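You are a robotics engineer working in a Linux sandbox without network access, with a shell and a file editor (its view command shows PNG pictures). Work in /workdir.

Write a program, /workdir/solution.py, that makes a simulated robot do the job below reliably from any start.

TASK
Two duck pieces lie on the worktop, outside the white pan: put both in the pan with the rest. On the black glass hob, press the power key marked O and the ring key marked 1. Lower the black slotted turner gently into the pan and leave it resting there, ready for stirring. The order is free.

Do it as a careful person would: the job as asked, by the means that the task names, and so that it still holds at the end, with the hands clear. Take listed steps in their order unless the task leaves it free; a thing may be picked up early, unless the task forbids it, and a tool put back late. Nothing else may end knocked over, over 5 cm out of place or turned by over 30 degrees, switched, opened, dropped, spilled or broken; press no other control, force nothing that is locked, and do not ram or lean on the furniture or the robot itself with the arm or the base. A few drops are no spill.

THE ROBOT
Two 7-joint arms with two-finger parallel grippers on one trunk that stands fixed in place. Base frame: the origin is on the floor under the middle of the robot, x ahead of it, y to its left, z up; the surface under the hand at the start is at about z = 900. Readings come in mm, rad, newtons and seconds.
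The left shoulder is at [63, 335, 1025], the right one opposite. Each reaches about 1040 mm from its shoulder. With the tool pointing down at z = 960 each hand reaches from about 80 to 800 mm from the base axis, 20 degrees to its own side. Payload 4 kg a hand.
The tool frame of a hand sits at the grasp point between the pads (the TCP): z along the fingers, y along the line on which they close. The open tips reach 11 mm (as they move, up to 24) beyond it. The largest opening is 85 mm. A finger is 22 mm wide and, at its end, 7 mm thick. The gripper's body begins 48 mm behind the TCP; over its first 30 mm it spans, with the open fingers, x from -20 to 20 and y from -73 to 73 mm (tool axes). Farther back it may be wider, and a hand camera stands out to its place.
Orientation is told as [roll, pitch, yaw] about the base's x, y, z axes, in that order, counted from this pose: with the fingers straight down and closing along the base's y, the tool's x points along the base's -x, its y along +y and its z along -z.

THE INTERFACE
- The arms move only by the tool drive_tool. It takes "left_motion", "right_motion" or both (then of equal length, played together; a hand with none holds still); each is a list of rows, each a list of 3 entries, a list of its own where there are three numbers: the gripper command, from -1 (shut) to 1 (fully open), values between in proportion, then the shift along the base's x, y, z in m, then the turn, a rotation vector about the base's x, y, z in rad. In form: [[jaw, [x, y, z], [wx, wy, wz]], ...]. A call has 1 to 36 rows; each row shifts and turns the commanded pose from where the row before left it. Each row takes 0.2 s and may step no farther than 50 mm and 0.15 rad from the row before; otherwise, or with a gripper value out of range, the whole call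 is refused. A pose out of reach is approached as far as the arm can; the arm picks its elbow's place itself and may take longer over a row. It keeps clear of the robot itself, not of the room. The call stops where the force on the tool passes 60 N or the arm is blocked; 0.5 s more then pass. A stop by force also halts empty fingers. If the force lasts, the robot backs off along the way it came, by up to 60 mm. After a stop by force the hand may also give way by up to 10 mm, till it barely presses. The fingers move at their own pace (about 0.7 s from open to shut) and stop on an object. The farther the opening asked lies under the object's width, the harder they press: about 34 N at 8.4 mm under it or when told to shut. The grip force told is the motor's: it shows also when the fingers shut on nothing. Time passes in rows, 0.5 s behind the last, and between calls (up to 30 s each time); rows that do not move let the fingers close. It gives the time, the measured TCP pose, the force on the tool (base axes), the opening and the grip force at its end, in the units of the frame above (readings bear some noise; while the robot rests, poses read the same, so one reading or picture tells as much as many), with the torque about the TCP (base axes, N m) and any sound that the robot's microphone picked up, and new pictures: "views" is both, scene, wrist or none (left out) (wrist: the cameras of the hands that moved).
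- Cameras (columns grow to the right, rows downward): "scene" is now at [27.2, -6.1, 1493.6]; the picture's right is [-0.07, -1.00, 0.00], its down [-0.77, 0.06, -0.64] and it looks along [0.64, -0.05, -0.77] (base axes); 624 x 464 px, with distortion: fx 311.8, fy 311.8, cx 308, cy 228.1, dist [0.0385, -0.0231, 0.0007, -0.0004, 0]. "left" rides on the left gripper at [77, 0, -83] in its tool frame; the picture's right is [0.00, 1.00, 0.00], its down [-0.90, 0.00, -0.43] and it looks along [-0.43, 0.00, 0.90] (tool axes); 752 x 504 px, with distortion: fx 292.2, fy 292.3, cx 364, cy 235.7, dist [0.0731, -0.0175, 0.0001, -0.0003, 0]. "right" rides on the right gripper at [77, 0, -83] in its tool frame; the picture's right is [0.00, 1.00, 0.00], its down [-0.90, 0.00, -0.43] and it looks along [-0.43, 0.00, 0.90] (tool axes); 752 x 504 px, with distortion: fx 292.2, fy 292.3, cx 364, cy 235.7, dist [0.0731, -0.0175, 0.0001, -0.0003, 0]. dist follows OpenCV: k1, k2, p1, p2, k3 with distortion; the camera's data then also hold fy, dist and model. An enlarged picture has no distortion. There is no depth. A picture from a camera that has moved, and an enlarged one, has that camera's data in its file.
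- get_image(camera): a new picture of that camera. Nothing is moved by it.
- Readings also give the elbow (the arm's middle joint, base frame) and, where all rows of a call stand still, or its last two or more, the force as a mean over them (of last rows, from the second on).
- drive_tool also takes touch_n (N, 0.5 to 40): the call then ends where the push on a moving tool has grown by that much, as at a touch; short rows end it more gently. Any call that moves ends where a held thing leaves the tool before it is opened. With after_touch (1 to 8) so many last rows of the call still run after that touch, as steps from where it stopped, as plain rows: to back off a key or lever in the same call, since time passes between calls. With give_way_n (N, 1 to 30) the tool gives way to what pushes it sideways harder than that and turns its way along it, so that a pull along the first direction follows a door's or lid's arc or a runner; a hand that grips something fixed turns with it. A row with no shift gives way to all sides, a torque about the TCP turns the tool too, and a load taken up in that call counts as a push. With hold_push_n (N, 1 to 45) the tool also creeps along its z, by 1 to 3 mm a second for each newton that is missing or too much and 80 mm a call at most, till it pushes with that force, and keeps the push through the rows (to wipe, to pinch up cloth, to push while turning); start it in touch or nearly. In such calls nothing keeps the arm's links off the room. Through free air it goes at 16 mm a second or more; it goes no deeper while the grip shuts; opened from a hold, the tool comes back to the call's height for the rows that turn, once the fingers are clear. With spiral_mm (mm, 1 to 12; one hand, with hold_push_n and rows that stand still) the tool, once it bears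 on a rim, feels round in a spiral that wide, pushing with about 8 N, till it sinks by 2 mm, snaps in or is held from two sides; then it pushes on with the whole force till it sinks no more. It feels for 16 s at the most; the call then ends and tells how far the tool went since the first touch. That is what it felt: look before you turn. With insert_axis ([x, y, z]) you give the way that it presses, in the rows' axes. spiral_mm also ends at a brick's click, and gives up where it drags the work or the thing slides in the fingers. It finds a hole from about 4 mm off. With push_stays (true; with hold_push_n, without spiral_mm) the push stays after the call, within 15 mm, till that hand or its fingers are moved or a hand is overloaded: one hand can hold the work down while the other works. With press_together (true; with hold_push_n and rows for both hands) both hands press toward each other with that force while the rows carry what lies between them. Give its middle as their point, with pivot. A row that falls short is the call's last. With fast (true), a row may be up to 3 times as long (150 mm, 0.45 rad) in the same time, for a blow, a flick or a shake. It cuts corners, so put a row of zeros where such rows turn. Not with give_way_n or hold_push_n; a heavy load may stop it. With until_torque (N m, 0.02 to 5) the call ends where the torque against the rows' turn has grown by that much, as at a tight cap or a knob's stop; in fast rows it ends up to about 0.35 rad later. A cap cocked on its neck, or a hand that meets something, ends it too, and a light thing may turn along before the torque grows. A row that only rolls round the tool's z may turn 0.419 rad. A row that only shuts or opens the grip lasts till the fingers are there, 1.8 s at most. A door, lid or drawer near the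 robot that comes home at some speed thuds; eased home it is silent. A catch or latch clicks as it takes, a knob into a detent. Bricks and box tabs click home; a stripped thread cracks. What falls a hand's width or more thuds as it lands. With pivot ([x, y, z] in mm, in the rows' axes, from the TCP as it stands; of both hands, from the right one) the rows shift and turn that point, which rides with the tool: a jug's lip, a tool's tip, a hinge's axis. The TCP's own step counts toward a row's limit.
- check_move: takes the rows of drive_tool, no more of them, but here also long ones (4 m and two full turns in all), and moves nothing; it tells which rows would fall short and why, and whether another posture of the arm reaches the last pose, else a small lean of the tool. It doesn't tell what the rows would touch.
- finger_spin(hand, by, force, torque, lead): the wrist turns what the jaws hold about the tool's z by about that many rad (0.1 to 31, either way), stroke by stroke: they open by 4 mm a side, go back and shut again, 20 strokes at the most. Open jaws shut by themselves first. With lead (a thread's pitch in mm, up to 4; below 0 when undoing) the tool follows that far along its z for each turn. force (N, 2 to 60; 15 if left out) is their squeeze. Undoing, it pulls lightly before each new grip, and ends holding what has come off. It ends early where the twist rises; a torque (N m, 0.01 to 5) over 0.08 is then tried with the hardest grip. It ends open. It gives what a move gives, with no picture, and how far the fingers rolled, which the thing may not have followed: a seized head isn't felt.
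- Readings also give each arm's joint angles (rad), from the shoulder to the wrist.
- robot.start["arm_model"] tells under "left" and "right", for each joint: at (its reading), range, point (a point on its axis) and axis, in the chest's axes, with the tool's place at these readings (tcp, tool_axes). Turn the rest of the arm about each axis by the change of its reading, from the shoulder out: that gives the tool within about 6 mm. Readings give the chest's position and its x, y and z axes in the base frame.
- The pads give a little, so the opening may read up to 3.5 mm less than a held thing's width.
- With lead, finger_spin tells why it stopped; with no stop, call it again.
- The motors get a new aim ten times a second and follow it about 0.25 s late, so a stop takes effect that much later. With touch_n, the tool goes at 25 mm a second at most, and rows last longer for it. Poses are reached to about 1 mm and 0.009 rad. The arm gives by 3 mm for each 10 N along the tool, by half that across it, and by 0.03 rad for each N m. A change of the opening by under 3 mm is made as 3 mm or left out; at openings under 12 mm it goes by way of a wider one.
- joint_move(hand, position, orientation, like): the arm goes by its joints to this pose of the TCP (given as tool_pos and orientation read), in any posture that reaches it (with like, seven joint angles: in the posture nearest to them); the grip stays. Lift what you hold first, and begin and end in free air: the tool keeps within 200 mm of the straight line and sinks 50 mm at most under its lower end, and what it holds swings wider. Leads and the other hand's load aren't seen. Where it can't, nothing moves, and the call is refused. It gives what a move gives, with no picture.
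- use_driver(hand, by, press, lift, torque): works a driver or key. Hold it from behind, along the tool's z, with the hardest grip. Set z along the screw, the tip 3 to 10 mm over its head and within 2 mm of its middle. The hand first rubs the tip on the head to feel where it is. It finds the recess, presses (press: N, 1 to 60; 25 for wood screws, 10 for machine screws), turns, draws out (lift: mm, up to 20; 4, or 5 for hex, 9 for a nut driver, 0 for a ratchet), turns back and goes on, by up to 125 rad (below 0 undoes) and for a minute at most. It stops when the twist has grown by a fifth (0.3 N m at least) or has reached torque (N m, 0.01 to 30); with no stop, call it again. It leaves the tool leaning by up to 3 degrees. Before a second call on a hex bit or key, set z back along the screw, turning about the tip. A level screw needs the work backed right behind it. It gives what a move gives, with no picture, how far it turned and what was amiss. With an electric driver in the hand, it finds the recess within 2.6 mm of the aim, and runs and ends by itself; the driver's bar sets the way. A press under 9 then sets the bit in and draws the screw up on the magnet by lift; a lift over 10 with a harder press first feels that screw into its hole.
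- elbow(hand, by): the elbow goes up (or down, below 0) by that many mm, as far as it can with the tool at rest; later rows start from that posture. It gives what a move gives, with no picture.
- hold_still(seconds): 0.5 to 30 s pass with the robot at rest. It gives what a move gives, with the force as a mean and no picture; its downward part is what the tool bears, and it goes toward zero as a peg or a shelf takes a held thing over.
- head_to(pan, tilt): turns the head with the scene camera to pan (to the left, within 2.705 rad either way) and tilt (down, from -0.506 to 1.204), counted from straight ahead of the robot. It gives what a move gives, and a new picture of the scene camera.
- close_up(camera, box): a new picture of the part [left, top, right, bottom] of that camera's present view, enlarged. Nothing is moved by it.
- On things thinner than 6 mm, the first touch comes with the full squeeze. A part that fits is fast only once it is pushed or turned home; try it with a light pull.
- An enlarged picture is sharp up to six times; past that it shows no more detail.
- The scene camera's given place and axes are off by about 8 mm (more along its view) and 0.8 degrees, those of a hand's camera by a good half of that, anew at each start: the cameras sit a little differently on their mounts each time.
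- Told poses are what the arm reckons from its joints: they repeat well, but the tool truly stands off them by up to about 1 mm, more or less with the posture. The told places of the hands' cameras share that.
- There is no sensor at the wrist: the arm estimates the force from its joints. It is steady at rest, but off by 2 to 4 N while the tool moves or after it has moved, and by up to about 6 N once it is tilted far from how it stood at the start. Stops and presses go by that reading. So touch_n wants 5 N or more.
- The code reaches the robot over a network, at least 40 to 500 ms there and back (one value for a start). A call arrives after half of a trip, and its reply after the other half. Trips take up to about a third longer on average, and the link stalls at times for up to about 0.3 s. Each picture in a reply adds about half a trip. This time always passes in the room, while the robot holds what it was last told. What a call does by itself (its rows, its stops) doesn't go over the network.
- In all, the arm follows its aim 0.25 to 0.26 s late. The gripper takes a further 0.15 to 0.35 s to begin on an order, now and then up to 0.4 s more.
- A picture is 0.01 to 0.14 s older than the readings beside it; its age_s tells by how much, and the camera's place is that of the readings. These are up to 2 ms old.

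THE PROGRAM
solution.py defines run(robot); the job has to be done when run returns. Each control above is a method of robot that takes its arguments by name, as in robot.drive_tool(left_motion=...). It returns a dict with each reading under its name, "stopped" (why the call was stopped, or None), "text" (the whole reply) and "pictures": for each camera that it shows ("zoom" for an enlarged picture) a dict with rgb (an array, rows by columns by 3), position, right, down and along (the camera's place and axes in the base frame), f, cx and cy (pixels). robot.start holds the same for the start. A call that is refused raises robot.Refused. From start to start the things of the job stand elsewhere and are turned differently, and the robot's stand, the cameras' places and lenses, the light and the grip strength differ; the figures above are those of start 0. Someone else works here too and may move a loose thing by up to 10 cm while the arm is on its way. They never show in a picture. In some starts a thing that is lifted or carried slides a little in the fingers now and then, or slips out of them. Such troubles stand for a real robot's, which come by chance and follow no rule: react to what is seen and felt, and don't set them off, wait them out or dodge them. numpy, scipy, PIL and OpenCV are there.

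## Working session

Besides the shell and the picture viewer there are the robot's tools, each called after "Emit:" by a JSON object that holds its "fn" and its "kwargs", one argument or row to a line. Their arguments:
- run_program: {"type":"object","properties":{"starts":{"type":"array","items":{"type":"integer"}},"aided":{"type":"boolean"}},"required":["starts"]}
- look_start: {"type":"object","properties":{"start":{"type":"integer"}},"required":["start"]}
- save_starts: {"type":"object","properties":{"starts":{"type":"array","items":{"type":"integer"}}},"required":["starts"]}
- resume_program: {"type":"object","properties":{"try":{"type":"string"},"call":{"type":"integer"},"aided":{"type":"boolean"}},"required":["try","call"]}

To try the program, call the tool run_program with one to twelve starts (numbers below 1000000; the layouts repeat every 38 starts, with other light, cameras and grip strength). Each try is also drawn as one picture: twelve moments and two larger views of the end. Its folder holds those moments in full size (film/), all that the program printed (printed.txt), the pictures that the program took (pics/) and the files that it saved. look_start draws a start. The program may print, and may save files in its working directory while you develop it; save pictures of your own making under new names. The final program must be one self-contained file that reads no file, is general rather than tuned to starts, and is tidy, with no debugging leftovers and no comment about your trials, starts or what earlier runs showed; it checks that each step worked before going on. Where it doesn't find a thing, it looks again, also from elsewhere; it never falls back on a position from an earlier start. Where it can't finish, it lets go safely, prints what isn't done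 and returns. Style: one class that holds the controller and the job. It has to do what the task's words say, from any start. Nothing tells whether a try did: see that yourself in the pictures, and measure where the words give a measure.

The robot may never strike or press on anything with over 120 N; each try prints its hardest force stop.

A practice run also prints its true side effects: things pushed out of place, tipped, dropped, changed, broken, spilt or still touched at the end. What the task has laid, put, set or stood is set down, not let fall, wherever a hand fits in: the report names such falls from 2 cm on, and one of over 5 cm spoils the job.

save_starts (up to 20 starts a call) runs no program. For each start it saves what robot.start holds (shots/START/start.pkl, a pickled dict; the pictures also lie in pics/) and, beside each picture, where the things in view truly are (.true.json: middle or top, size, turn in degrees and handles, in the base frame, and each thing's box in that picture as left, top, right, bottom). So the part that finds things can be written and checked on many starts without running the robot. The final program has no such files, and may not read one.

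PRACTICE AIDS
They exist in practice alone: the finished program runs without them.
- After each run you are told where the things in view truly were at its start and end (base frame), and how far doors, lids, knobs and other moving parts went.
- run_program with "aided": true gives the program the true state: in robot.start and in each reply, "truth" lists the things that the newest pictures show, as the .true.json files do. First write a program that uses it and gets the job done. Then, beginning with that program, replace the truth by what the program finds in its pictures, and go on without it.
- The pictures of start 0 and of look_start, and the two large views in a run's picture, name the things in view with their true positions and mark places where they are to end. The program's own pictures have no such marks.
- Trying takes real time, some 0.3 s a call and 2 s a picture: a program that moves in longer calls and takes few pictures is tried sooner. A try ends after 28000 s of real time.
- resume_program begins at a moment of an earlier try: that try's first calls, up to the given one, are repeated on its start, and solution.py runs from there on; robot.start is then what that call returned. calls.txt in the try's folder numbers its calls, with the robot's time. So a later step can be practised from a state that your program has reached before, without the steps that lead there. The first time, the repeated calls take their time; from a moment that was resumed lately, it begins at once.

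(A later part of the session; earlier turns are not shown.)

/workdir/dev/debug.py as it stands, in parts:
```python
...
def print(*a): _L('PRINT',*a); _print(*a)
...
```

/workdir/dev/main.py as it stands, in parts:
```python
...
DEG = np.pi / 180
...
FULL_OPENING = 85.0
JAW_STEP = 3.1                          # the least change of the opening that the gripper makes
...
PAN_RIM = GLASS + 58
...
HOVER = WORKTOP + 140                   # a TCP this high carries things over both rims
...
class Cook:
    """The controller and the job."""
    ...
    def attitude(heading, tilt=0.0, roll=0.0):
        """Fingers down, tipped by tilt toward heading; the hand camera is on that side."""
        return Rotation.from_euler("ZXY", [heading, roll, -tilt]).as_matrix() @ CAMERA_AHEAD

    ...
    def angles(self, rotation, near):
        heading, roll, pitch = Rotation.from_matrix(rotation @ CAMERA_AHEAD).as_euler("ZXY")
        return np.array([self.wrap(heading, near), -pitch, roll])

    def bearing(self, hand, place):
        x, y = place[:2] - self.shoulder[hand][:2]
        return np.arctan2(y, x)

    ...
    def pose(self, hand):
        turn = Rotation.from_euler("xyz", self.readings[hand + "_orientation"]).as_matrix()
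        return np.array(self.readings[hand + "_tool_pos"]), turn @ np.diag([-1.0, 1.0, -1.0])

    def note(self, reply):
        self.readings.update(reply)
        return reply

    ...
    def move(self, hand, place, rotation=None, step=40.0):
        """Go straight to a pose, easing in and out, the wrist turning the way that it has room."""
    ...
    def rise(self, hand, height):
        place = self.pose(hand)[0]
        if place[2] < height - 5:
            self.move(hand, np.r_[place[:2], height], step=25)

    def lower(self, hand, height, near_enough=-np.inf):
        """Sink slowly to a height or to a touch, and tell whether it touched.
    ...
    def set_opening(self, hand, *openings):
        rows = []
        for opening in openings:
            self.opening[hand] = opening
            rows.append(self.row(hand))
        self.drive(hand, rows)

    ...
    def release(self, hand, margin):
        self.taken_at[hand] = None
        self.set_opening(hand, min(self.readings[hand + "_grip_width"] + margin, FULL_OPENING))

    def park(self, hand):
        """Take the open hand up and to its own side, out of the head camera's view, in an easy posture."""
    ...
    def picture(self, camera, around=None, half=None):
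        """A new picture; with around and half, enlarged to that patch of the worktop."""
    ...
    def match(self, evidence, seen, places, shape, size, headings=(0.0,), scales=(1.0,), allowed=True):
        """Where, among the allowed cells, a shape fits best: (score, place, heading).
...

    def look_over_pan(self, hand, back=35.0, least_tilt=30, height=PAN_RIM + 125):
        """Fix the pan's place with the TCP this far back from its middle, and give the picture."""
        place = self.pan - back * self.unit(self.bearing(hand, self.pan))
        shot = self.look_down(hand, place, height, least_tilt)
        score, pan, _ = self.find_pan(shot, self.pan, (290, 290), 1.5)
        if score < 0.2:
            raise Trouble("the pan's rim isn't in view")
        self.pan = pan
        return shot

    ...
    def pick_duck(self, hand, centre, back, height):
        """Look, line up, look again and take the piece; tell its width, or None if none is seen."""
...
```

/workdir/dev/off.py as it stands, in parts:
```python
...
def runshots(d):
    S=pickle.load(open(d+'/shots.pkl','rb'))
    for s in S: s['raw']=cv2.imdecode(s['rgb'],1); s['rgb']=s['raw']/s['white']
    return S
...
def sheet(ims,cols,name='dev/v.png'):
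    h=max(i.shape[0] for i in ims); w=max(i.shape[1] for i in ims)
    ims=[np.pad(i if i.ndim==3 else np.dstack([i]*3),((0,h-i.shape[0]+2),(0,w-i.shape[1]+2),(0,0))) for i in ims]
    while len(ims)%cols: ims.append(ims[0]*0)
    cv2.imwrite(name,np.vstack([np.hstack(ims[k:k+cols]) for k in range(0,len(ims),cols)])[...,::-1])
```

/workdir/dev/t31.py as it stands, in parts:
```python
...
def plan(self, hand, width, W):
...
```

```bash
cd /workdir && sed -E 's/ q \[[^]]*\]//; s/ rt[0-9]+//' runs/035_start78/log.txt | sed -n '22,62p' | cut -c1-190; cat > dev/t35.py <<'E'
from off import *
ims=[]
for d in sys.argv[1:]:
    S=runshots('runs/'+d)
    for s in S:
        if 'gripper' in s and s['gripper'][3] and s['caller'].startswith('look_over_pan') and s['gripper'][2]>26:
            ims.append(cv2.resize(s['raw'][200:400,264:464],None,fx=2,fy=2,interpolation=cv2.INTER_CUBIC)); cv2.putText(ims[-1],d,(5,15),0,.5,(0,255,0))
sheet(ims,4)
E
python3 dev/t35.py 035_start78 035_start90 035_start81 035_start105 035_start86 035_start92 035_start68 035_start77
```

```text
   find_ducks (shot5) -> (([318,53,914] ~) ([375,-61,914] ~)) cpu0.1
17 41s r reach_down/move 5 [318.2, 53.4, 959.1] F [0.4, 0.6, 2.1] w 61.9 g 0.1  
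18 46s r reach_down/lower 22 [318.2, 53.3, 926.1] F [-0.2, 0.2, 2.6] w 61.9 g 0.1  
19 47s r reach_down/lower 2 [318.0, 53.1, 924.1] F [-0.6, 0.1, 2.3] w 61.9 g 0.2  
20 48s r close_lightly/set_opening 1 [317.9, 53.1, 924.1] F [-0.9, 0.1, 2.1] w 41.3 g 0.0  
21 50s r close_lightly/set_opening 2 [317.9, 53.1, 924.1] F [-0.9, 0.1, 2.1] w 39.9 g 0.0  
22 51s r close_lightly/set_opening 2 [317.9, 53.1, 924.1] F [-0.9, 0.3, 2.1] w 38.1 g 0.0  
23 53s r close_lightly/set_opening 2 [317.9, 53.1, 924.1] F [-0.8, 0.1, 2.2] w 36.8 g 0.1  
24 55s r close_lightly/set_opening 2 [317.9, 53.1, 924.1] F [-0.9, 0.0, 2.1] w 35.7 g 0.0  
25 56s r close_lightly/set_opening 2 [317.9, 53.1, 924.1] F [-0.9, 0.0, 2.2] w 32.9 g 0.0  
      TRUE duck pi 31.0 [316.0, 53.0, 912.0] 175.0 0 [900.0, 925.0]
26 58s r close_lightly/set_opening 2 [317.9, 53.1, 924.1] F [-0.8, 0.2, 2.2] w 31.5 g 0.0  
      TRUE duck pi 31.0 [316.0, 54.0, 912.0] 175.0 0 [900.0, 925.0]
27 60s r close_lightly/set_opening 2 [317.9, 53.1, 924.1] F [-0.8, 0.1, 2.1] w 31.5 g 0.9  
28 61s r close_lightly/set_opening 2 [317.9, 53.1, 924.2] F [-1.0, 0.0, 2.3] w 30.8 g 3.5  
29 62s r close_lightly/set_opening 2 [317.9, 53.1, 924.2] F [-0.9, 0.2, 2.3] w 30.4 g 7.5  
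30 64s r rise/move 6 [317.5, 53.3, 1011.0] F [0.1, 0.5, 1.0] w 30.4 g 6.9  
      TRUE duck pi 31.0 [316.0, 54.0, 999.0] 175.0 0 [987.0, 1011.0]
31 69s r look_down/move 20 [642.9, -166.0, 1039.0] F [1.8, -0.3, 1.0] w 30.4 g 7.5  
      TRUE duck pi 31.0 [653.0, -162.0, 1033.0] 66.0 46 [1007.0, 1058.0]
      TRUE duck pi 31.0 [653.0, -162.0, 1032.0] 66.0 46 [1007.0, 1058.0]
   find_pan (shot6) -> (0.35 [830,-111,963] 0.00) cpu0.1
   plan_duck_spot (right) -> ([804,-130,941] R(16,25,0)) cpu0.1
33 73s r place_duck/move 10 [803.1, -129.3, 972.4] F [2.3, -0.4, 1.9] w 26.2 g 0.0 stopped in row 10 (right hand): the held thing left the tool; the commanded pose is now the measured one 
      TRUE duck pi 31.0 [827.0, -127.0, 924.0] 54.0 7 [909.0, 939.0]
PRINT Duck piece: it slipped out of the fingers
34 73s r rise/move 5 [803.1, -129.1, 980.0] F [2.4, -0.6, 1.3] w 26.2 g 0.1 stopped in row 1 (right hand): the held thing left the tool; the commanded pose is now the measured one 
35 75s r rise/move 5 [803.1, -129.9, 1040.4] F [1.6, 0.3, 1.4] w 26.2 g 0.0  
36 78s r park/move 11 [480.0, -258.8, 1129.6] F [0.5, 0.7, 0.9] w 84.7 g 0.1  
      TRUE duck pi 31.0 [828.0, -128.0, 924.0] 53.0 8 [909.0, 939.0]
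37 81s r joint_move [449.5, -560.3, 1159.9] 
38 85s r look_down/move 17 [803.8, -118.6, 1088.1] F [2.3, -2.0, 0.3] w 84.7 g 0.1  
   find_pan (shot7) -> (0.49 [834,-110,963] 0.00) cpu0.1
   map_pan () -> 815 cpu0.3
40 88s r park/move 11 [479.2, -249.9, 1130.3] F [0.8, 0.3, 0.2] w 84.7 g 0.0  
41 91s r joint_move [450.0, -560.4, 1159.7] 
   find_ducks (shot8) -> (([377,-69,914] ~)) cpu0.1
43 95s r look_down/move 15 [357.4, -84.9, 1059.9] F [-0.5, -0.3, 1.6] w 84.7 g 0.1  
   find_ducks (shot9) -> (([370,-67,914] ~)) cpu0.1
   plan_duck_grip (right shot9) -> ([370,-67,924] R(56,-0,0) 20.51) cpu0.1
45 97s r pick_duck/move 5 [370.9, -66.7, 1010.4] F [-0.6, -0.4, 2.2] w 50.8 g 0.0  
```

View /workdir/dev/v.png

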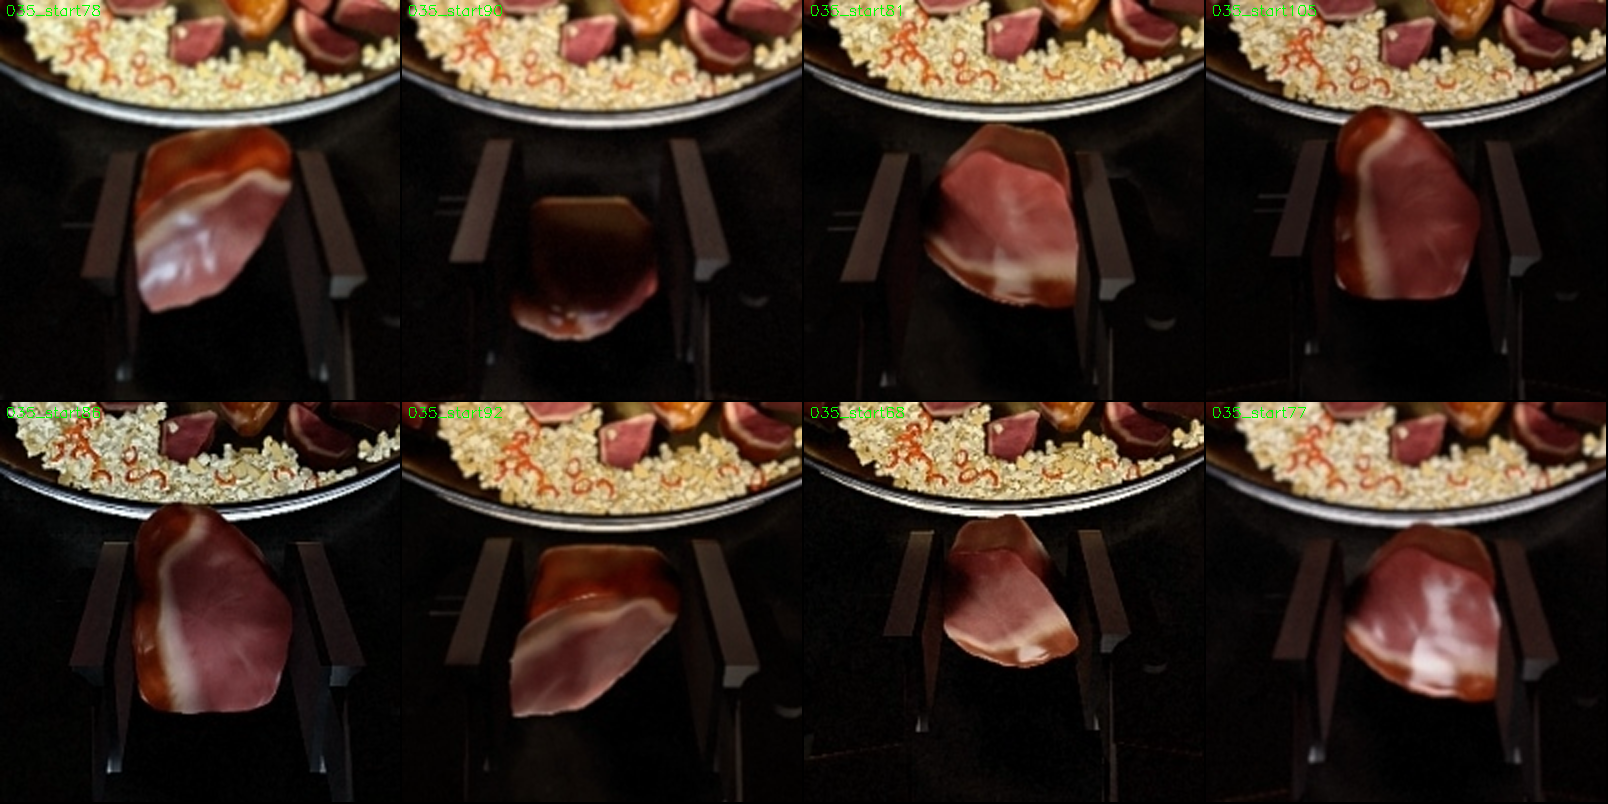

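```bash
cd /workdir && cat > dev/t36.py <<'E'
import glob,re,numpy as np
rows=[]
for f in sorted(glob.glob('runs/01[2-8]*/log.txt')+glob.glob('runs/02[56]*/log.txt')+glob.glob('runs/03*/log.txt')):
    L=open(f).read().split('\n'); T={}; plan=None; i=0
    for i,l in enumerate(L):
        m=re.search(r'TRUE duck pi (\d+)\.0 \[([-\d.]+), ([-\d.]+), ([-\d.]+)\] ([-\d.]+) (\d+)',l)
        if m: T[int(m[1])]=[float(v) for v in m.groups()[1:]]
        m=re.search(r'plan_duck_grip.*R\((-?\d+),(-?\d+),-?\d+\) ([\d.]+)',l)
        if m: plan=[float(v) for v in m.groups()]
        if 'close_lightly' in l and not any('close_lightly' in x for x in L[i+1:i+3]) and T:
            m=re.search(r'\[([-\d.]+), ([-\d.]+), ([-\d.]+)\].* w ([\d.]+) g ([\d.]+)',l); p=[float(v) for v in m.groups()]
            k=min(T,key=lambda k:np.hypot(T[k][0]-p[0],T[k][1]-p[1])); t=T[k]
            out='ok'
            for j in range(i+1,len(L)):
                if 'PRINT' in L[j]:
                    prev=[x for x in L[i:j] if re.match(r'\d',x)][-1]; out='SLIP '+prev.split()[4]+' z'+re.search(r', ([\d.]+)\] F',prev)[1]; break
                if 'release' in L[j]: break
            h=np.radians(plan[0]); al=(t[0]-p[0])*np.cos(h)+(t[1]-p[1])*np.sin(h)
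            rows.append((k,int(t[4]),int((plan[0]-t[3])%180),round(al),plan[1],p[3],p[4],f[5:-8],out))
for r in sorted(rows):
    if r[0]==31 or r[-1]!='ok': print(*r)
print(sum(r[0]==36 for r in rows))
E
python3 dev/t36.py
```

```text
31 0 44 4 -0.0 33.5 5.0 016_start50 ok
31 0 49 3 -0.0 30.8 33.3 016_start66 SLIP rise/move z937.6
31 0 59 1 -0.0 31.3 7.6 018_start44 ok
31 0 61 -3 -0.0 30.8 5.8 017_start49 ok
31 0 62 -1 -0.0 30.8 12.1 025_start86 SLIP rise/move z959.7
31 0 62 0 -0.0 30.8 5.8 026_start86 SLIP rise/move z951.0
31 0 62 1 -0.0 30.8 5.5 035_start86 ok
31 0 65 -4 -0.0 31.1 4.3 016_start72 ok
31 0 65 0 -0.0 30.7 6.8 016_start42 ok
31 0 65 0 -0.0 31.4 4.0 017_start42 ok
31 0 66 1 -0.0 31.2 4.1 035_start105 ok
31 0 67 1 -0.0 30.4 7.8 025_start105 ok
31 0 67 2 -0.0 31.3 4.1 016_start67 ok
31 0 72 -2 -0.0 30.8 4.5 018_start47 ok
31 0 79 -3 -0.0 29.2 10.7 017_start46 ok
31 0 79 2 -0.0 29.5 7.8 018_start38 ok
31 0 82 0 -0.0 29.6 7.0 026_start80 ok
31 0 82 0 -0.0 29.6 8.8 025_start80 ok
31 0 92 -3 -0.0 40.0 4.1 018_start47 SLIP rise/move z1007.9
31 0 93 0 -0.0 29.1 8.4 018_start60 ok
31 0 98 5 -0.0 29.3 5.0 016_start57 ok
31 0 100 -3 -0.0 28.8 5.1 017_start63 ok
31 0 101 1 -0.0 29.1 7.3 026_start86 SLIP rise/move z963.1
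31 0 102 1 -0.0 28.8 5.6 025_start64 ok
31 0 104 -3 -0.0 28.5 9.0 016_start3 ok
31 0 104 2 -0.0 28.4 8.0 016_start66 ok
31 0 105 -6 -0.0 29.3 4.0 018_start41 ok
31 0 106 0 -0.0 28.0 27.9 025_start80 SLIP rise/move z942.2
31 0 107 -1 -0.0 28.3 7.1 035_start90 SLIP rise/move z934.4
31 0 107 0 -0.0 28.8 6.9 025_start86 ok
31 0 107 3 -0.0 28.8 7.5 018_start48 ok
31 0 108 -5 -0.0 29.1 6.7 018_start56 ok
31 0 108 0 -0.0 28.7 7.8 017_start59 ok
31 0 110 -4 -0.0 29.7 5.9 018_start52 ok
31 0 111 -9 -0.0 29.7 4.2 025_start83 ok
31 0 113 -4 -0.0 29.5 7.9 035_start68 ok
31 0 116 0 -0.0 30.0 6.9 018_start61 ok
31 0 118 -6 -0.0 30.0 6.6 018_start58 ok
31 0 118 -2 -0.0 31.2 4.4 016_start74 ok
31 0 123 2 -0.0 30.8 6.9 017_start54 ok
31 0 129 -3 -0.0 31.1 6.0 016_start68 ok
31 0 130 1 -0.0 30.8 8.6 026_start86 ok
31 0 133 -3 -0.0 31.2 8.7 035_start92 SLIP rise/move z973.7
31 0 133 -2 -0.0 30.8 7.8 026_start92 ok
31 0 137 1 -0.0 30.8 8.0 017_start43 ok
31 0 138 -1 -0.0 30.7 6.2 035_start81 ok
31 0 139 -4 -0.0 30.8 7.8 025_start92 SLIP rise/move z951.5
31 0 140 -9 -0.0 30.4 8.5 026_start83 ok
31 0 140 -9 -0.0 30.4 18.0 025_start83 SLIP rise/move z972.4
31 0 140 -2 -0.0 30.3 7.5 017_start39 ok
31 0 141 -4 -0.0 30.7 5.2 017_start51 ok
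31 0 141 0 -0.0 30.8 4.5 018_start53 ok
31 0 141 2 -0.0 30.4 7.5 035_start78 SLIP place_duck/move z972.4
31 0 142 3 -0.0 30.8 5.0 017_start40 ok
31 0 144 -3 -0.0 30.7 6.3 035_start77 ok
31 0 144 6 -0.0 31.3 4.4 026_start89 ok
31 0 145 -3 -0.0 30.8 6.9 018_start55 ok
31 0 150 -4 -0.0 32.3 5.0 016_start45 ok
31 0 156 -3 -0.0 33.2 5.2 035_start92 ok
31 0 157 -4 -0.0 33.6 7.7 025_start92 SLIP look_down/move z1038.5
31 0 170 -5 -0.0 37.2 6.1 025_start77 ok
31 97 103 -15 10.0 30.9 6.0 035_start90 ok
31 151 168 -9 -0.0 39.2 8.2 025_start92 ok
36 0 12 19 -0.0 24.8 6.0 026_start89 SLIP rise/move z976.8
36 0 147 3 -0.0 20.0 8.7 018_start38 SLIP rise/move z1004.1
54
```

```bash
cd /workdir && cat > dev/exp.py <<'E'


def run(robot):
    import time
    global LIGHT_GRIP, FIRM_GRIP
    t0=time.time()
    c=Cook(robot); out=open('trials.txt','w')
    T=[t for t in robot.start['truth'] if t['name']=='duck piece' and t['size']==[31,39,25]]
    c.main,c.helper='right','left'; h='right'
    c.park('left'); c.park('right'); c.note(robot.head_to(pan=0.,tilt=.85)); c.picture('scene')
    def wedge():
        T=[t for t in c.readings['truth'] if t['name']=='duck piece' and t['size']==[31,39,25]]
        return T[0] if T else None
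    c.pan=np.array([t for t in c.readings['truth'] if 'casserole' in t['name']][0]['centre']); c.pan[2]=PAN_RIM
    other=[np.array(t['centre']) for t in c.readings['truth'] if t['name']=='duck piece' and t['size']==[36,30,29]][0]
    home=max([np.array([330.,y,913]) for y in (-350,-250,-150)],key=lambda p:min(np.linalg.norm(p-other),200)-abs(p[1]+250)*.01)
    c.panel=(np.array([c.pan[0]-261,c.pan[1]-12,906]),0.)
    rng=np.random.default_rng(int(abs(other[0]*7+other[1])))
    trace=[]
    drive=c.drive
    def logged(hand,rows,**k):
        try: return drive(hand,rows,**k)
        finally: trace.append((round(c.pose(hand)[0][2]),round(c.opening[hand],1),c.readings[hand+'_grip_width'],c.readings[hand+'_gripper_force']))
    c.drive=logged
    def close(hand,widths):
        c.set_opening(hand,widths[1]-4)
        for _ in range(30):
            o,f=c.opening[hand],c.readings[hand+'_gripper_force']
            if LIGHT_GRIP<=f<=FIRM_GRIP or o<=widths[0]: break
            goal=o+(0.7 if f>FIRM_GRIP else -0.7 if f>0.7 else -1.4)
            c.set_opening(hand,max(o,goal)+JAW_STEP,goal)
        state['w']=wedge(); state['g']=c.readings[hand+'_gripper_force']; state['pose']=c.pose(hand); state['n']=len(trace)
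    c.close_lightly=close
    pos=np.array(wedge()['centre'])
    for k in range(24):
        if time.time()-t0>1500: break
        LIGHT_GRIP,FIRM_GRIP=[(2.2,4.2),(4,6),(7,10)][k%3]
        state={}; trace.clear(); res='ok'; c.failed_grips=[]
        try:
            c.opening[h]=FULL_OPENING
            w=c.pick_duck(h,pos,25,HOVER+20)
            if w is None: res='unseen'
            else:
                hd=c.bearing(h,home)
                c.move(h,np.r_[home[:2]+(60,0),1000],c.attitude(hd,45*DEG))
                c.move(h,np.r_[home[:2]+(110,0),965],c.attitude(hd,20*DEG),step=25)
                c.move(h,np.r_[home[:2],960],c.attitude(hd+rng.uniform(-1,1)))
                c.lower(h,925.5,near_enough=8); c.release(h,14)
        except Trouble as t:
            res='TROUBLE '+str(t)[:20].replace(' ','_')
            if c.taken_at[h]:
                try: c.lower(h,925.5)
                except Trouble: pass
            c.release(h,18)
        for _ in range(2):
            try: c.rise(h,HOVER); break
            except Trouble: pass
        c.picture(h); t=wedge()
        if t is None: c.park(h); c.picture('scene'); t=wedge()
        if state and state['w']:
            print(k,k%3,state['g'],int((c.angles(state['pose'][1],0)[0]/DEG-state['w']['yaw'])%180),state['w']['tilt'],res,'|',trace[max(state['n']-3,0):state['n']],'|',trace[state['n']:-1],t and t['centre'],file=out,flush=True)
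        else: print(k,'none',res,file=out,flush=True)
        if t is None or t['centre'][2]<900: break
        pos=np.array(t['centre'])
E
cat dev/main.py dev/exp.py > solution.py
```

```text
(no output)
```

Emit:
{"fn": "run_program", "kwargs": {
  "starts": [90,86,92,78,77,68],
  "aided": true
}}

```text
start 90: the program ran to its end; ended at 1078 s after 554 calls; force stops 0; side effects: none; picture: runs/036_start90/film.png
truly, at the start (base frame, mm): duck piece middle [267.0, 287.0, 914.0], turned 146.0 degrees; shallow casserole pan middle [785.0, -108.0, 934.0], turned -90.0 degrees; duck piece middle [473.0, -237.0, 912.0], turned 66.0 degrees; hob power key middle [524.0, 10.0, 905.0], slid to -0.0 (shut 0.0, open 2.0); left zone key middle [524.0, -140.0, 905.0], slid to -0.0 (shut 0.0, open 2.0); slotted turner middle [703.0, 202.0, 916.0], turned 179.0 degrees; minus key middle [524.0, -35.0, 905.0], slid to -0.0 (shut 0.0, open 2.0); middle zone key middle [524.0, -195.0, 905.0], slid to -0.0 (shut 0.0, open 2.0); plus key middle [524.0, -75.0, 905.0], slid to -0.0 (shut 0.0, open 2.0); right zone key middle [524.0, -250.0, 905.0], slid to -0.0 (shut 0.0, open 2.0); steel mixing bowl middle [615.0, 400.0, 950.0], turned -90.0 degrees; duck piece middle [684.0, -44.0, 924.0], turned -90.0 degrees; duck piece middle [714.0, -5.0, 924.0], turned -90.0 degrees
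truly, at the end (base frame, mm): duck piece middle [267.0, 287.0, 914.0], turned 146.0 degrees; shallow casserole pan middle [785.0, -108.0, 934.0], turned -90.0 degrees; duck piece middle [329.0, -249.0, 912.0], turned 156.0 degrees; hob power key middle [524.0, 10.0, 905.0], slid to -0.0 (shut 0.0, open 2.0); left zone key middle [524.0, -140.0, 905.0], slid to -0.0 (shut 0.0, open 2.0); slotted turner middle [703.0, 202.0, 916.0], turned 179.0 degrees; right zone key middle [524.0, -250.0, 905.0], slid to -0.0 (shut 0.0, open 2.0); middle zone key middle [524.0, -195.0, 905.0], slid to -0.0 (shut 0.0, open 2.0); plus key middle [524.0, -75.0, 905.0], slid to -0.0 (shut 0.0, open 2.0); measuring jug middle [600.0, 715.0, 972.0], turned -102.0 degrees; steel mixing bowl middle [615.0, 400.0, 950.0], turned -90.0 degrees; minus key middle [524.0, -35.0, 905.0], slid to -0.0 (shut 0.0, open 2.0); whisk middle [650.0, 570.0, 927.0], turned 178.0 degrees; top pan drawer unit pan drawer middle [539.0, -350.0, 776.0], slid to 0.0 (shut 0.0, open 635.0); spoon rest middle [643.0, -325.0, 915.0], turned -89.0 degrees; duck piece middle [680.0, -134.0, 921.0], turned -90.0 degrees
truly, parts that move: hob power key slides from 0 (shut) to 2 (open) mm: -0 at the start, -0 to -0 on the way, -0 at the end; left zone key slides from 0 (shut) to 2 (open) mm: -0 at the start, -0 to -0 on the way, -0 at the end; minus key slides from 0 (shut) to 2 (open) mm: -0 at the start, -0 to -0 on the way, -0 at the end; middle zone key slides from 0 (shut) to 2 (open) mm: -0 at the start, -0 to -0 on the way, -0 at the end; plus key slides from 0 (shut) to 2 (open) mm: -0 at the start, -0 to -0 on the way, -0 at the end; right zone key slides from 0 (shut) to 2 (open) mm: -0 at the start,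 -0 to -0 on the way, -0 at the end; kettle switch turns from 0 (shut) to 14 (open) degrees: 0 at the start, 0 to 0 on the way, 0 at the end; kettle lid turns from 0 (shut) to 82 (open) degrees: -0 at the start, -0 to -0 on the way, -0 at the end

start 86: the program ran to its end; ended at 1026 s after 546 calls; force stops 0; side effects: none; picture: runs/036_start86/film.png
truly, at the start (base frame, mm): duck piece middle [472.0, 304.0, 914.0], turned -122.0 degrees; shallow casserole pan middle [836.0, -108.0, 934.0], turned -90.0 degrees; duck piece middle [391.0, -273.0, 912.0], turned 118.0 degrees; hob power key middle [574.0, 10.0, 905.0], slid to -0.0 (shut 0.0, open 2.0); left zone key middle [574.0, -140.0, 905.0], slid to -0.0 (shut 0.0, open 2.0); slotted turner middle [804.0, 157.0, 916.0], turned -175.0 degrees; middle zone key middle [574.0, -195.0, 905.0], slid to -0.0 (shut 0.0, open 2.0); right zone key middle [574.0, -250.0, 905.0], slid to -0.0 (shut 0.0, open 2.0); plus key middle [574.0, -75.0, 905.0], slid to -0.0 (shut 0.0, open 2.0); minus key middle [574.0, -35.0, 905.0], slid to -0.0 (shut 0.0, open 2.0); duck piece middle [730.0, -133.0, 921.0], turned -90.0 degrees; duck piece middle [745.0, -188.0, 921.0], turned -90.0 degrees; spoon rest middle [693.0, -325.0, 915.0], turned -89.0 degrees; duck piece middle [751.0, -104.0, 919.0], turned -90.0 degrees; duck piece middle [734.0, -43.0, 924.0], turned -90.0 degrees; duck piece middle [755.0, -151.0, 923.0], turned -90.0 degrees
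truly, at the end (base frame, mm): duck piece middle [472.0, 304.0, 914.0], turned -122.0 degrees; shallow casserole pan middle [836.0, -108.0, 934.0], turned -90.0 degrees; duck piece middle [331.0, -249.0, 912.0], turned 105.0 degrees; hob power key middle [574.0, 10.0, 905.0], slid to -0.0 (shut 0.0, open 2.0); left zone key middle [574.0, -140.0, 905.0], slid to -0.0 (shut 0.0, open 2.0); slotted turner middle [804.0, 157.0, 916.0], turned -175.0 degrees; right zone key middle [574.0, -250.0, 905.0], slid to -0.0 (shut 0.0, open 2.0); middle zone key middle [574.0, -195.0, 905.0], slid to -0.0 (shut 0.0, open 2.0); measuring jug middle [650.0, 715.0, 972.0], turned -102.0 degrees; steel mixing bowl middle [665.0, 400.0, 950.0], turned -90.0 degrees; minus key middle [574.0, -35.0, 905.0], slid to -0.0 (shut 0.0, open 2.0); whisk middle [700.0, 570.0, 927.0], turned 178.0 degrees; top pan drawer unit pan drawer middle [589.0, -350.0, 776.0], slid to 0.0 (shut 0.0, open 635.0); spoon rest middle [693.0, -325.0, 915.0], turned -89.0 degrees; kettle switch middle [789.0, 730.0, 938.0], turned to 0.0 degrees (shut 0.0, open 14.0)
truly, parts that move: hob power key slides from 0 (shut) to 2 (open) mm: -0 at the start, -0 to -0 on the way, -0 at the end; left zone key slides from 0 (shut) to 2 (open) mm: -0 at the start, -0 to -0 on the way, -0 at the end; middle zone key slides from 0 (shut) to 2 (open) mm: -0 at the start, -0 to -0 on the way, -0 at the end; right zone key slides from 0 (shut) to 2 (open) mm: -0 at the start, -0 to -0 on the way, -0 at the end; plus key slides from 0 (shut) to 2 (open) mm: -0 at the start, -0 to -0 on the way, -0 at the end; minus key slides from 0 (shut) to 2 (open) mm: -0 at the start, -0 to -0 on the way, -0 at the end; kettle switch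 turns from 0 (shut) to 14 (open) degrees: 0 at the start, 0 to 0 on the way, 0 at the end; top pan drawer unit pan drawer slides from 0 (shut) to 635 (open) mm: 0 at the start, 0 to 0 on the way, 0 at the end

start 92: the program ran to its end; ended at 942 s after 532 calls; force stops 0; side effects: duck was dropped, not set down; duck piece was let fall 7 cm into its place; picture: runs/036_start92/film.png
truly, at the start (base frame, mm): duck piece middle [368.0, -16.0, 914.0], turned 47.0 degrees; shallow casserole pan middle [785.0, -208.0, 934.0], turned -90.0 degrees; duck piece middle [448.0, -199.0, 912.0], turned 25.0 degrees; hob power key middle [524.0, -90.0, 905.0], slid to -0.0 (shut 0.0, open 2.0); left zone key middle [524.0, -240.0, 905.0], slid to -0.0 (shut 0.0, open 2.0); slotted turner middle [658.0, 117.0, 916.0], turned -2.0 degrees; middle zone key middle [524.0, -295.0, 905.0], slid to -0.0 (shut 0.0, open 2.0); right zone key middle [524.0, -350.0, 905.0], slid to -0.0 (shut 0.0, open 2.0); plus key middle [524.0, -175.0, 905.0], slid to -0.0 (shut 0.0, open 2.0); minus key middle [524.0, -135.0, 905.0], slid to -0.0 (shut 0.0, open 2.0); duck piece middle [680.0, -234.0, 921.0], turned -90.0 degrees; spoon rest middle [643.0, -425.0, 915.0], turned -89.0 degrees; duck piece middle [695.0, -288.0, 921.0], turned -90.0 degrees; duck piece middle [705.0, -251.0, 923.0], turned -90.0 degrees; duck piece middle [701.0, -205.0, 919.0], turned -90.0 degrees; duck piece middle [684.0, -144.0, 924.0], turned -90.0 degrees
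truly, at the end (base frame, mm): duck piece middle [368.0, -16.0, 914.0], turned 47.0 degrees; shallow casserole pan middle [785.0, -208.0, 934.0], turned -90.0 degrees; duck piece middle [330.0, -253.0, 912.0], turned 144.0 degrees; hob power key middle [524.0, -90.0, 905.0], slid to -0.0 (shut 0.0, open 2.0); left zone key middle [524.0, -240.0, 905.0], slid to -0.0 (shut 0.0, open 2.0); slotted turner middle [658.0, 117.0, 916.0], turned -2.0 degrees; middle zone key middle [524.0, -295.0, 905.0], slid to -0.0 (shut 0.0, open 2.0); plus key middle [524.0, -175.0, 905.0], slid to -0.0 (shut 0.0, open 2.0); measuring jug middle [600.0, 615.0, 972.0], turned -102.0 degrees; right zone key middle [524.0, -350.0, 905.0], slid to -0.0 (shut 0.0, open 2.0); minus key middle [524.0, -135.0, 905.0], slid to -0.0 (shut 0.0, open 2.0); whisk middle [650.0, 470.0, 927.0], turned 178.0 degrees; kettle switch middle [739.0, 630.0, 938.0], turned to 0.0 degrees (shut 0.0, open 14.0); steel mixing bowl middle [615.0, 300.0, 950.0], turned -90.0 degrees; duck piece middle [695.0, -288.0, 921.0], turned -90.0 degrees; spoon rest middle [643.0, -425.0, 915.0], turned -89.0 degrees
truly, parts that move: hob power key slides from 0 (shut) to 2 (open) mm: -0 at the start, -0 to -0 on the way, -0 at the end; left zone key slides from 0 (shut) to 2 (open) mm: -0 at the start, -0 to -0 on the way, -0 at the end; middle zone key slides from 0 (shut) to 2 (open) mm: -0 at the start, -0 to -0 on the way, -0 at the end; right zone key slides from 0 (shut) to 2 (open) mm: -0 at the start, -0 to -0 on the way, -0 at the end; plus key slides from 0 (shut) to 2 (open) mm: -0 at the start, -0 to -0 on the way, -0 at the end; minus key slides from 0 (shut) to 2 (open) mm: -0 at the start, -0 to -0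 on the way, -0 at the end; kettle switch turns from 0 (shut) to 14 (open) degrees: 0 at the start, 0 to 0 on the way, 0 at the end; kettle lid turns from 0 (shut) to 82 (open) degrees: -0 at the start, -0 to -0 on the way, -0 at the end

start 78: the program ran to its end; ended at 1065 s after 629 calls; force stops 0; side effects: duck was dropped, not set down; duck piece was let fall 5 cm into its place; picture: runs/036_start78/film.png
truly, at the start (base frame, mm): duck piece middle [373.0, -64.0, 914.0], turned 92.0 degrees; shallow casserole pan middle [835.0, -108.0, 934.0], turned -90.0 degrees; duck piece middle [315.0, 53.0, 912.0], turned 174.0 degrees; hob power key middle [574.0, 10.0, 905.0], slid to -0.0 (shut 0.0, open 2.0); left zone key middle [574.0, -140.0, 905.0], slid to -0.0 (shut 0.0, open 2.0); slotted turner middle [576.0, 157.0, 916.0], turned 3.0 degrees; middle zone key middle [574.0, -195.0, 905.0], slid to -0.0 (shut 0.0, open 2.0); right zone key middle [574.0, -250.0, 905.0], slid to -0.0 (shut 0.0, open 2.0); plus key middle [574.0, -75.0, 905.0], slid to -0.0 (shut 0.0, open 2.0); minus key middle [574.0, -35.0, 905.0], slid to -0.0 (shut 0.0, open 2.0); duck piece middle [730.0, -134.0, 921.0], turned -90.0 degrees; spoon rest middle [693.0, -325.0, 915.0], turned -89.0 degrees; duck piece middle [745.0, -188.0, 921.0], turned -90.0 degrees; duck piece middle [755.0, -151.0, 923.0], turned -90.0 degrees; duck piece middle [751.0, -105.0, 919.0], turned -90.0 degrees; duck piece middle [734.0, -44.0, 924.0], turned -90.0 degrees
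truly, at the end (base frame, mm): duck piece middle [373.0, -64.0, 914.0], turned 92.0 degrees; shallow casserole pan middle [835.0, -108.0, 934.0], turned -90.0 degrees; duck piece middle [398.0, -330.0, 914.0], turned 86.0 degrees; hob power key middle [574.0, 10.0, 905.0], slid to -0.0 (shut 0.0, open 2.0); left zone key middle [574.0, -140.0, 905.0], slid to -0.0 (shut 0.0, open 2.0); slotted turner middle [576.0, 157.0, 916.0], turned 3.0 degrees; right zone key middle [574.0, -250.0, 905.0], slid to -0.0 (shut 0.0, open 2.0); middle zone key middle [574.0, -195.0, 905.0], slid to -0.0 (shut 0.0, open 2.0); top pan drawer unit pan drawer middle [589.0, -350.0, 776.0], slid to 0.0 (shut 0.0, open 635.0); measuring jug middle [650.0, 715.0, 972.0], turned -102.0 degrees; spoon rest middle [693.0, -325.0, 915.0], turned -89.0 degrees; steel mixing bowl middle [665.0, 400.0, 950.0], turned -90.0 degrees; plus key middle [574.0, -75.0, 905.0], slid to -0.0 (shut 0.0, open 2.0); whisk middle [700.0, 570.0, 927.0], turned 178.0 degrees; minus key middle [574.0, -35.0, 905.0], slid to -0.0 (shut 0.0, open 2.0); wire skimmer middle [726.0, -562.0, 916.0], turned -114.0 degrees
truly, parts that move: hob power key slides from 0 (shut) to 2 (open) mm: -0 at the start, -0 to -0 on the way, -0 at the end; left zone key slides from 0 (shut) to 2 (open) mm: -0 at the start, -0 to -0 on the way, -0 at the end; middle zone key slides from 0 (shut) to 2 (open) mm: -0 at the start, -0 to -0 on the way, -0 at the end; right zone key slides from 0 (shut) to 2 (open) mm: -0 at the start, -0 to -0 on the way, -0 at the end; plus key slides from 0 (shut) to 2 (open) mm: -0 at the start, -0 to -0 on the way, -0 at the end; minus key slides from 0 (shut) to 2 (open) mm: -0 at the start, -0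 to -0 on the way, -0 at the end; kettle switch turns from 0 (shut) to 14 (open) degrees: 0 at the start, 0 to 0 on the way, 0 at the end; top drawer unit drawer slides from 0 (shut) to 635 (open) mm: 0 at the start, 0 to 0 on the way, 0 at the end

start 77: the program ran to its end; ended at 865 s after 483 calls; force stops 0; side effects: none; picture: runs/036_start77/film.png
truly, at the start (base frame, mm): duck piece middle [359.0, 72.0, 914.0], turned -92.0 degrees; shallow casserole pan middle [835.0, -158.0, 934.0], turned -90.0 degrees; duck piece middle [417.0, 100.0, 912.0], turned -91.0 degrees; hob power key middle [574.0, -40.0, 905.0], slid to -0.0 (shut 0.0, open 2.0); left zone key middle [574.0, -190.0, 905.0], slid to -0.0 (shut 0.0, open 2.0); slotted turner middle [691.0, 109.0, 916.0], turned -6.0 degrees; middle zone key middle [574.0, -245.0, 905.0], slid to -0.0 (shut 0.0, open 2.0); right zone key middle [574.0, -300.0, 905.0], slid to -0.0 (shut 0.0, open 2.0); plus key middle [574.0, -125.0, 905.0], slid to -0.0 (shut 0.0, open 2.0); spoon rest middle [693.0, -375.0, 915.0], turned -89.0 degrees; duck piece middle [755.0, -201.0, 923.0], turned -90.0 degrees; duck piece middle [751.0, -155.0, 919.0], turned -90.0 degrees; duck piece middle [734.0, -94.0, 924.0], turned -90.0 degrees; duck piece middle [769.0, -255.0, 924.0], turned -90.0 degrees
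truly, at the end (base frame, mm): duck piece middle [359.0, 72.0, 914.0], turned -92.0 degrees; shallow casserole pan middle [835.0, -158.0, 934.0], turned -90.0 degrees; duck piece middle [322.0, -251.0, 904.0], turned -129.0 degrees; hob power key middle [574.0, -40.0, 905.0], slid to -0.0 (shut 0.0, open 2.0); left zone key middle [574.0, -190.0, 905.0], slid to -0.0 (shut 0.0, open 2.0); slotted turner middle [691.0, 109.0, 916.0], turned -6.0 degrees; middle zone key middle [574.0, -245.0, 905.0], slid to -0.0 (shut 0.0, open 2.0); right zone key middle [574.0, -300.0, 905.0], slid to -0.0 (shut 0.0, open 2.0); measuring jug middle [650.0, 665.0, 972.0], turned -102.0 degrees; plus key middle [574.0, -125.0, 905.0], slid to -0.0 (shut 0.0, open 2.0); minus key middle [574.0, -85.0, 905.0], slid to -0.0 (shut 0.0, open 2.0); steel mixing bowl middle [665.0, 350.0, 950.0], turned -90.0 degrees; whisk middle [700.0, 520.0, 927.0], turned 178.0 degrees; top pan drawer unit pan drawer middle [589.0, -400.0, 776.0], slid to 0.0 (shut 0.0, open 635.0); spoon rest middle [693.0, -375.0, 915.0], turned -89.0 degrees; kettle switch middle [789.0, 680.0, 938.0], turned to 0.0 degrees (shut 0.0, open 14.0)
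truly, parts that move: hob power key slides from 0 (shut) to 2 (open) mm: -0 at the start, -0 to -0 on the way, -0 at the end; left zone key slides from 0 (shut) to 2 (open) mm: -0 at the start, -0 to -0 on the way, -0 at the end; middle zone key slides from 0 (shut) to 2 (open) mm: -0 at the start, -0 to -0 on the way, -0 at the end; right zone key slides from 0 (shut) to 2 (open) mm: -0 at the start, -0 to -0 on the way, -0 at the end; plus key slides from 0 (shut) to 2 (open) mm: -0 at the start, -0 to -0 on the way, -0 at the end; kettle switch turns from 0 (shut) to 14 (open) degrees: 0 at the start, 0 to 0 on the way, 0 at the end; top pan drawer unit pan drawer slides from 0 (shut) to 635 (open) mm: 0 at the start, 0 to 0 on the way, 0 at the end; minus key slides from 0 (shut) to 2 (open) mm: -0 at the start, -0 to -0 on the way, -0 at the end

start 68: the program ran to its end; ended at 1046 s after 623 calls; force stops 0; side effects: none; picture: runs/036_start68/film.png
truly, at the start (base frame, mm): duck piece middle [367.0, -180.0, 914.0], turned 124.0 degrees; shallow casserole pan middle [835.0, -158.0, 934.0], turned -90.0 degrees; duck piece middle [362.0, -274.0, 912.0], turned -40.0 degrees; hob power key middle [574.0, -40.0, 905.0], slid to -0.0 (shut 0.0, open 2.0); left zone key middle [574.0, -190.0, 905.0], slid to -0.0 (shut 0.0, open 2.0); slotted turner middle [627.0, 189.0, 916.0], turned -177.0 degrees; minus key middle [574.0, -85.0, 905.0], slid to -0.0 (shut 0.0, open 2.0); plus key middle [574.0, -125.0, 905.0], slid to -0.0 (shut 0.0, open 2.0); middle zone key middle [574.0, -245.0, 905.0], slid to -0.0 (shut 0.0, open 2.0); right zone key middle [574.0, -300.0, 905.0], slid to -0.0 (shut 0.0, open 2.0); duck piece middle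 [734.0, -94.0, 924.0], turned -90.0 degrees; duck piece middle [764.0, -55.0, 924.0], turned -90.0 degrees; duck piece middle [756.0, -91.0, 920.0], turned -90.0 degrees; steel mixing bowl middle [665.0, 350.0, 950.0], turned -90.0 degrees; duck piece middle [771.0, -82.0, 920.0], turned -90.0 degrees; duck piece middle [795.0, -46.0, 925.0], turned -90.0 degrees
truly, at the end (base frame, mm): duck piece middle [367.0, -180.0, 914.0], turned 124.0 degrees; shallow casserole pan middle [835.0, -158.0, 934.0], turned -90.0 degrees; duck piece middle [324.0, -351.0, 904.0], turned 80.0 degrees; hob power key middle [574.0, -40.0, 905.0], slid to -0.0 (shut 0.0, open 2.0); left zone key middle [574.0, -190.0, 905.0], slid to -0.0 (shut 0.0, open 2.0); slotted turner middle [627.0, 189.0, 916.0], turned -177.0 degrees; right zone key middle [574.0, -300.0, 905.0], slid to -0.0 (shut 0.0, open 2.0); middle zone key middle [574.0, -245.0, 905.0], slid to -0.0 (shut 0.0, open 2.0); measuring jug middle [650.0, 665.0, 972.0], turned -102.0 degrees; plus key middle [574.0, -125.0, 905.0], slid to -0.0 (shut 0.0, open 2.0); steel mixing bowl middle [665.0, 350.0, 950.0], turned -90.0 degrees; whisk middle [700.0, 520.0, 927.0], turned 178.0 degrees; top pan drawer unit pan drawer middle [589.0, -400.0, 776.0], slid to 0.0 (shut 0.0, open 635.0); minus key middle [574.0, -85.0, 905.0], slid to -0.0 (shut 0.0, open 2.0); spoon rest middle [693.0, -375.0, 915.0], turned -89.0 degrees; kettle switch middle [789.0, 680.0, 938.0], turned to 0.0 degrees (shut 0.0, open 14.0)
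truly, parts that move: hob power key slides from 0 (shut) to 2 (open) mm: -0 at the start, -0 to -0 on the way, -0 at the end; left zone key slides from 0 (shut) to 2 (open) mm: -0 at the start, -0 to -0 on the way, -0 at the end; minus key slides from 0 (shut) to 2 (open) mm: -0 at the start, -0 to -0 on the way, -0 at the end; plus key slides from 0 (shut) to 2 (open) mm: -0 at the start, -0 to -0 on the way, -0 at the end; middle zone key slides from 0 (shut) to 2 (open) mm: -0 at the start, -0 to -0 on the way, -0 at the end; right zone key slides from 0 (shut) to 2 (open) mm: -0 at the start, -0 to -0 on the way, -0 at the end; kettle switch turns from 0 (shut) to 14 (open) degrees: 0 at the start, 0 to 0 on the way, 0 at the end; top pan drawer unit pan drawer slides from 0 (shut) to 635 (open) mm: 0 at the start, 0 to 0 on the way, 0 at the end
```

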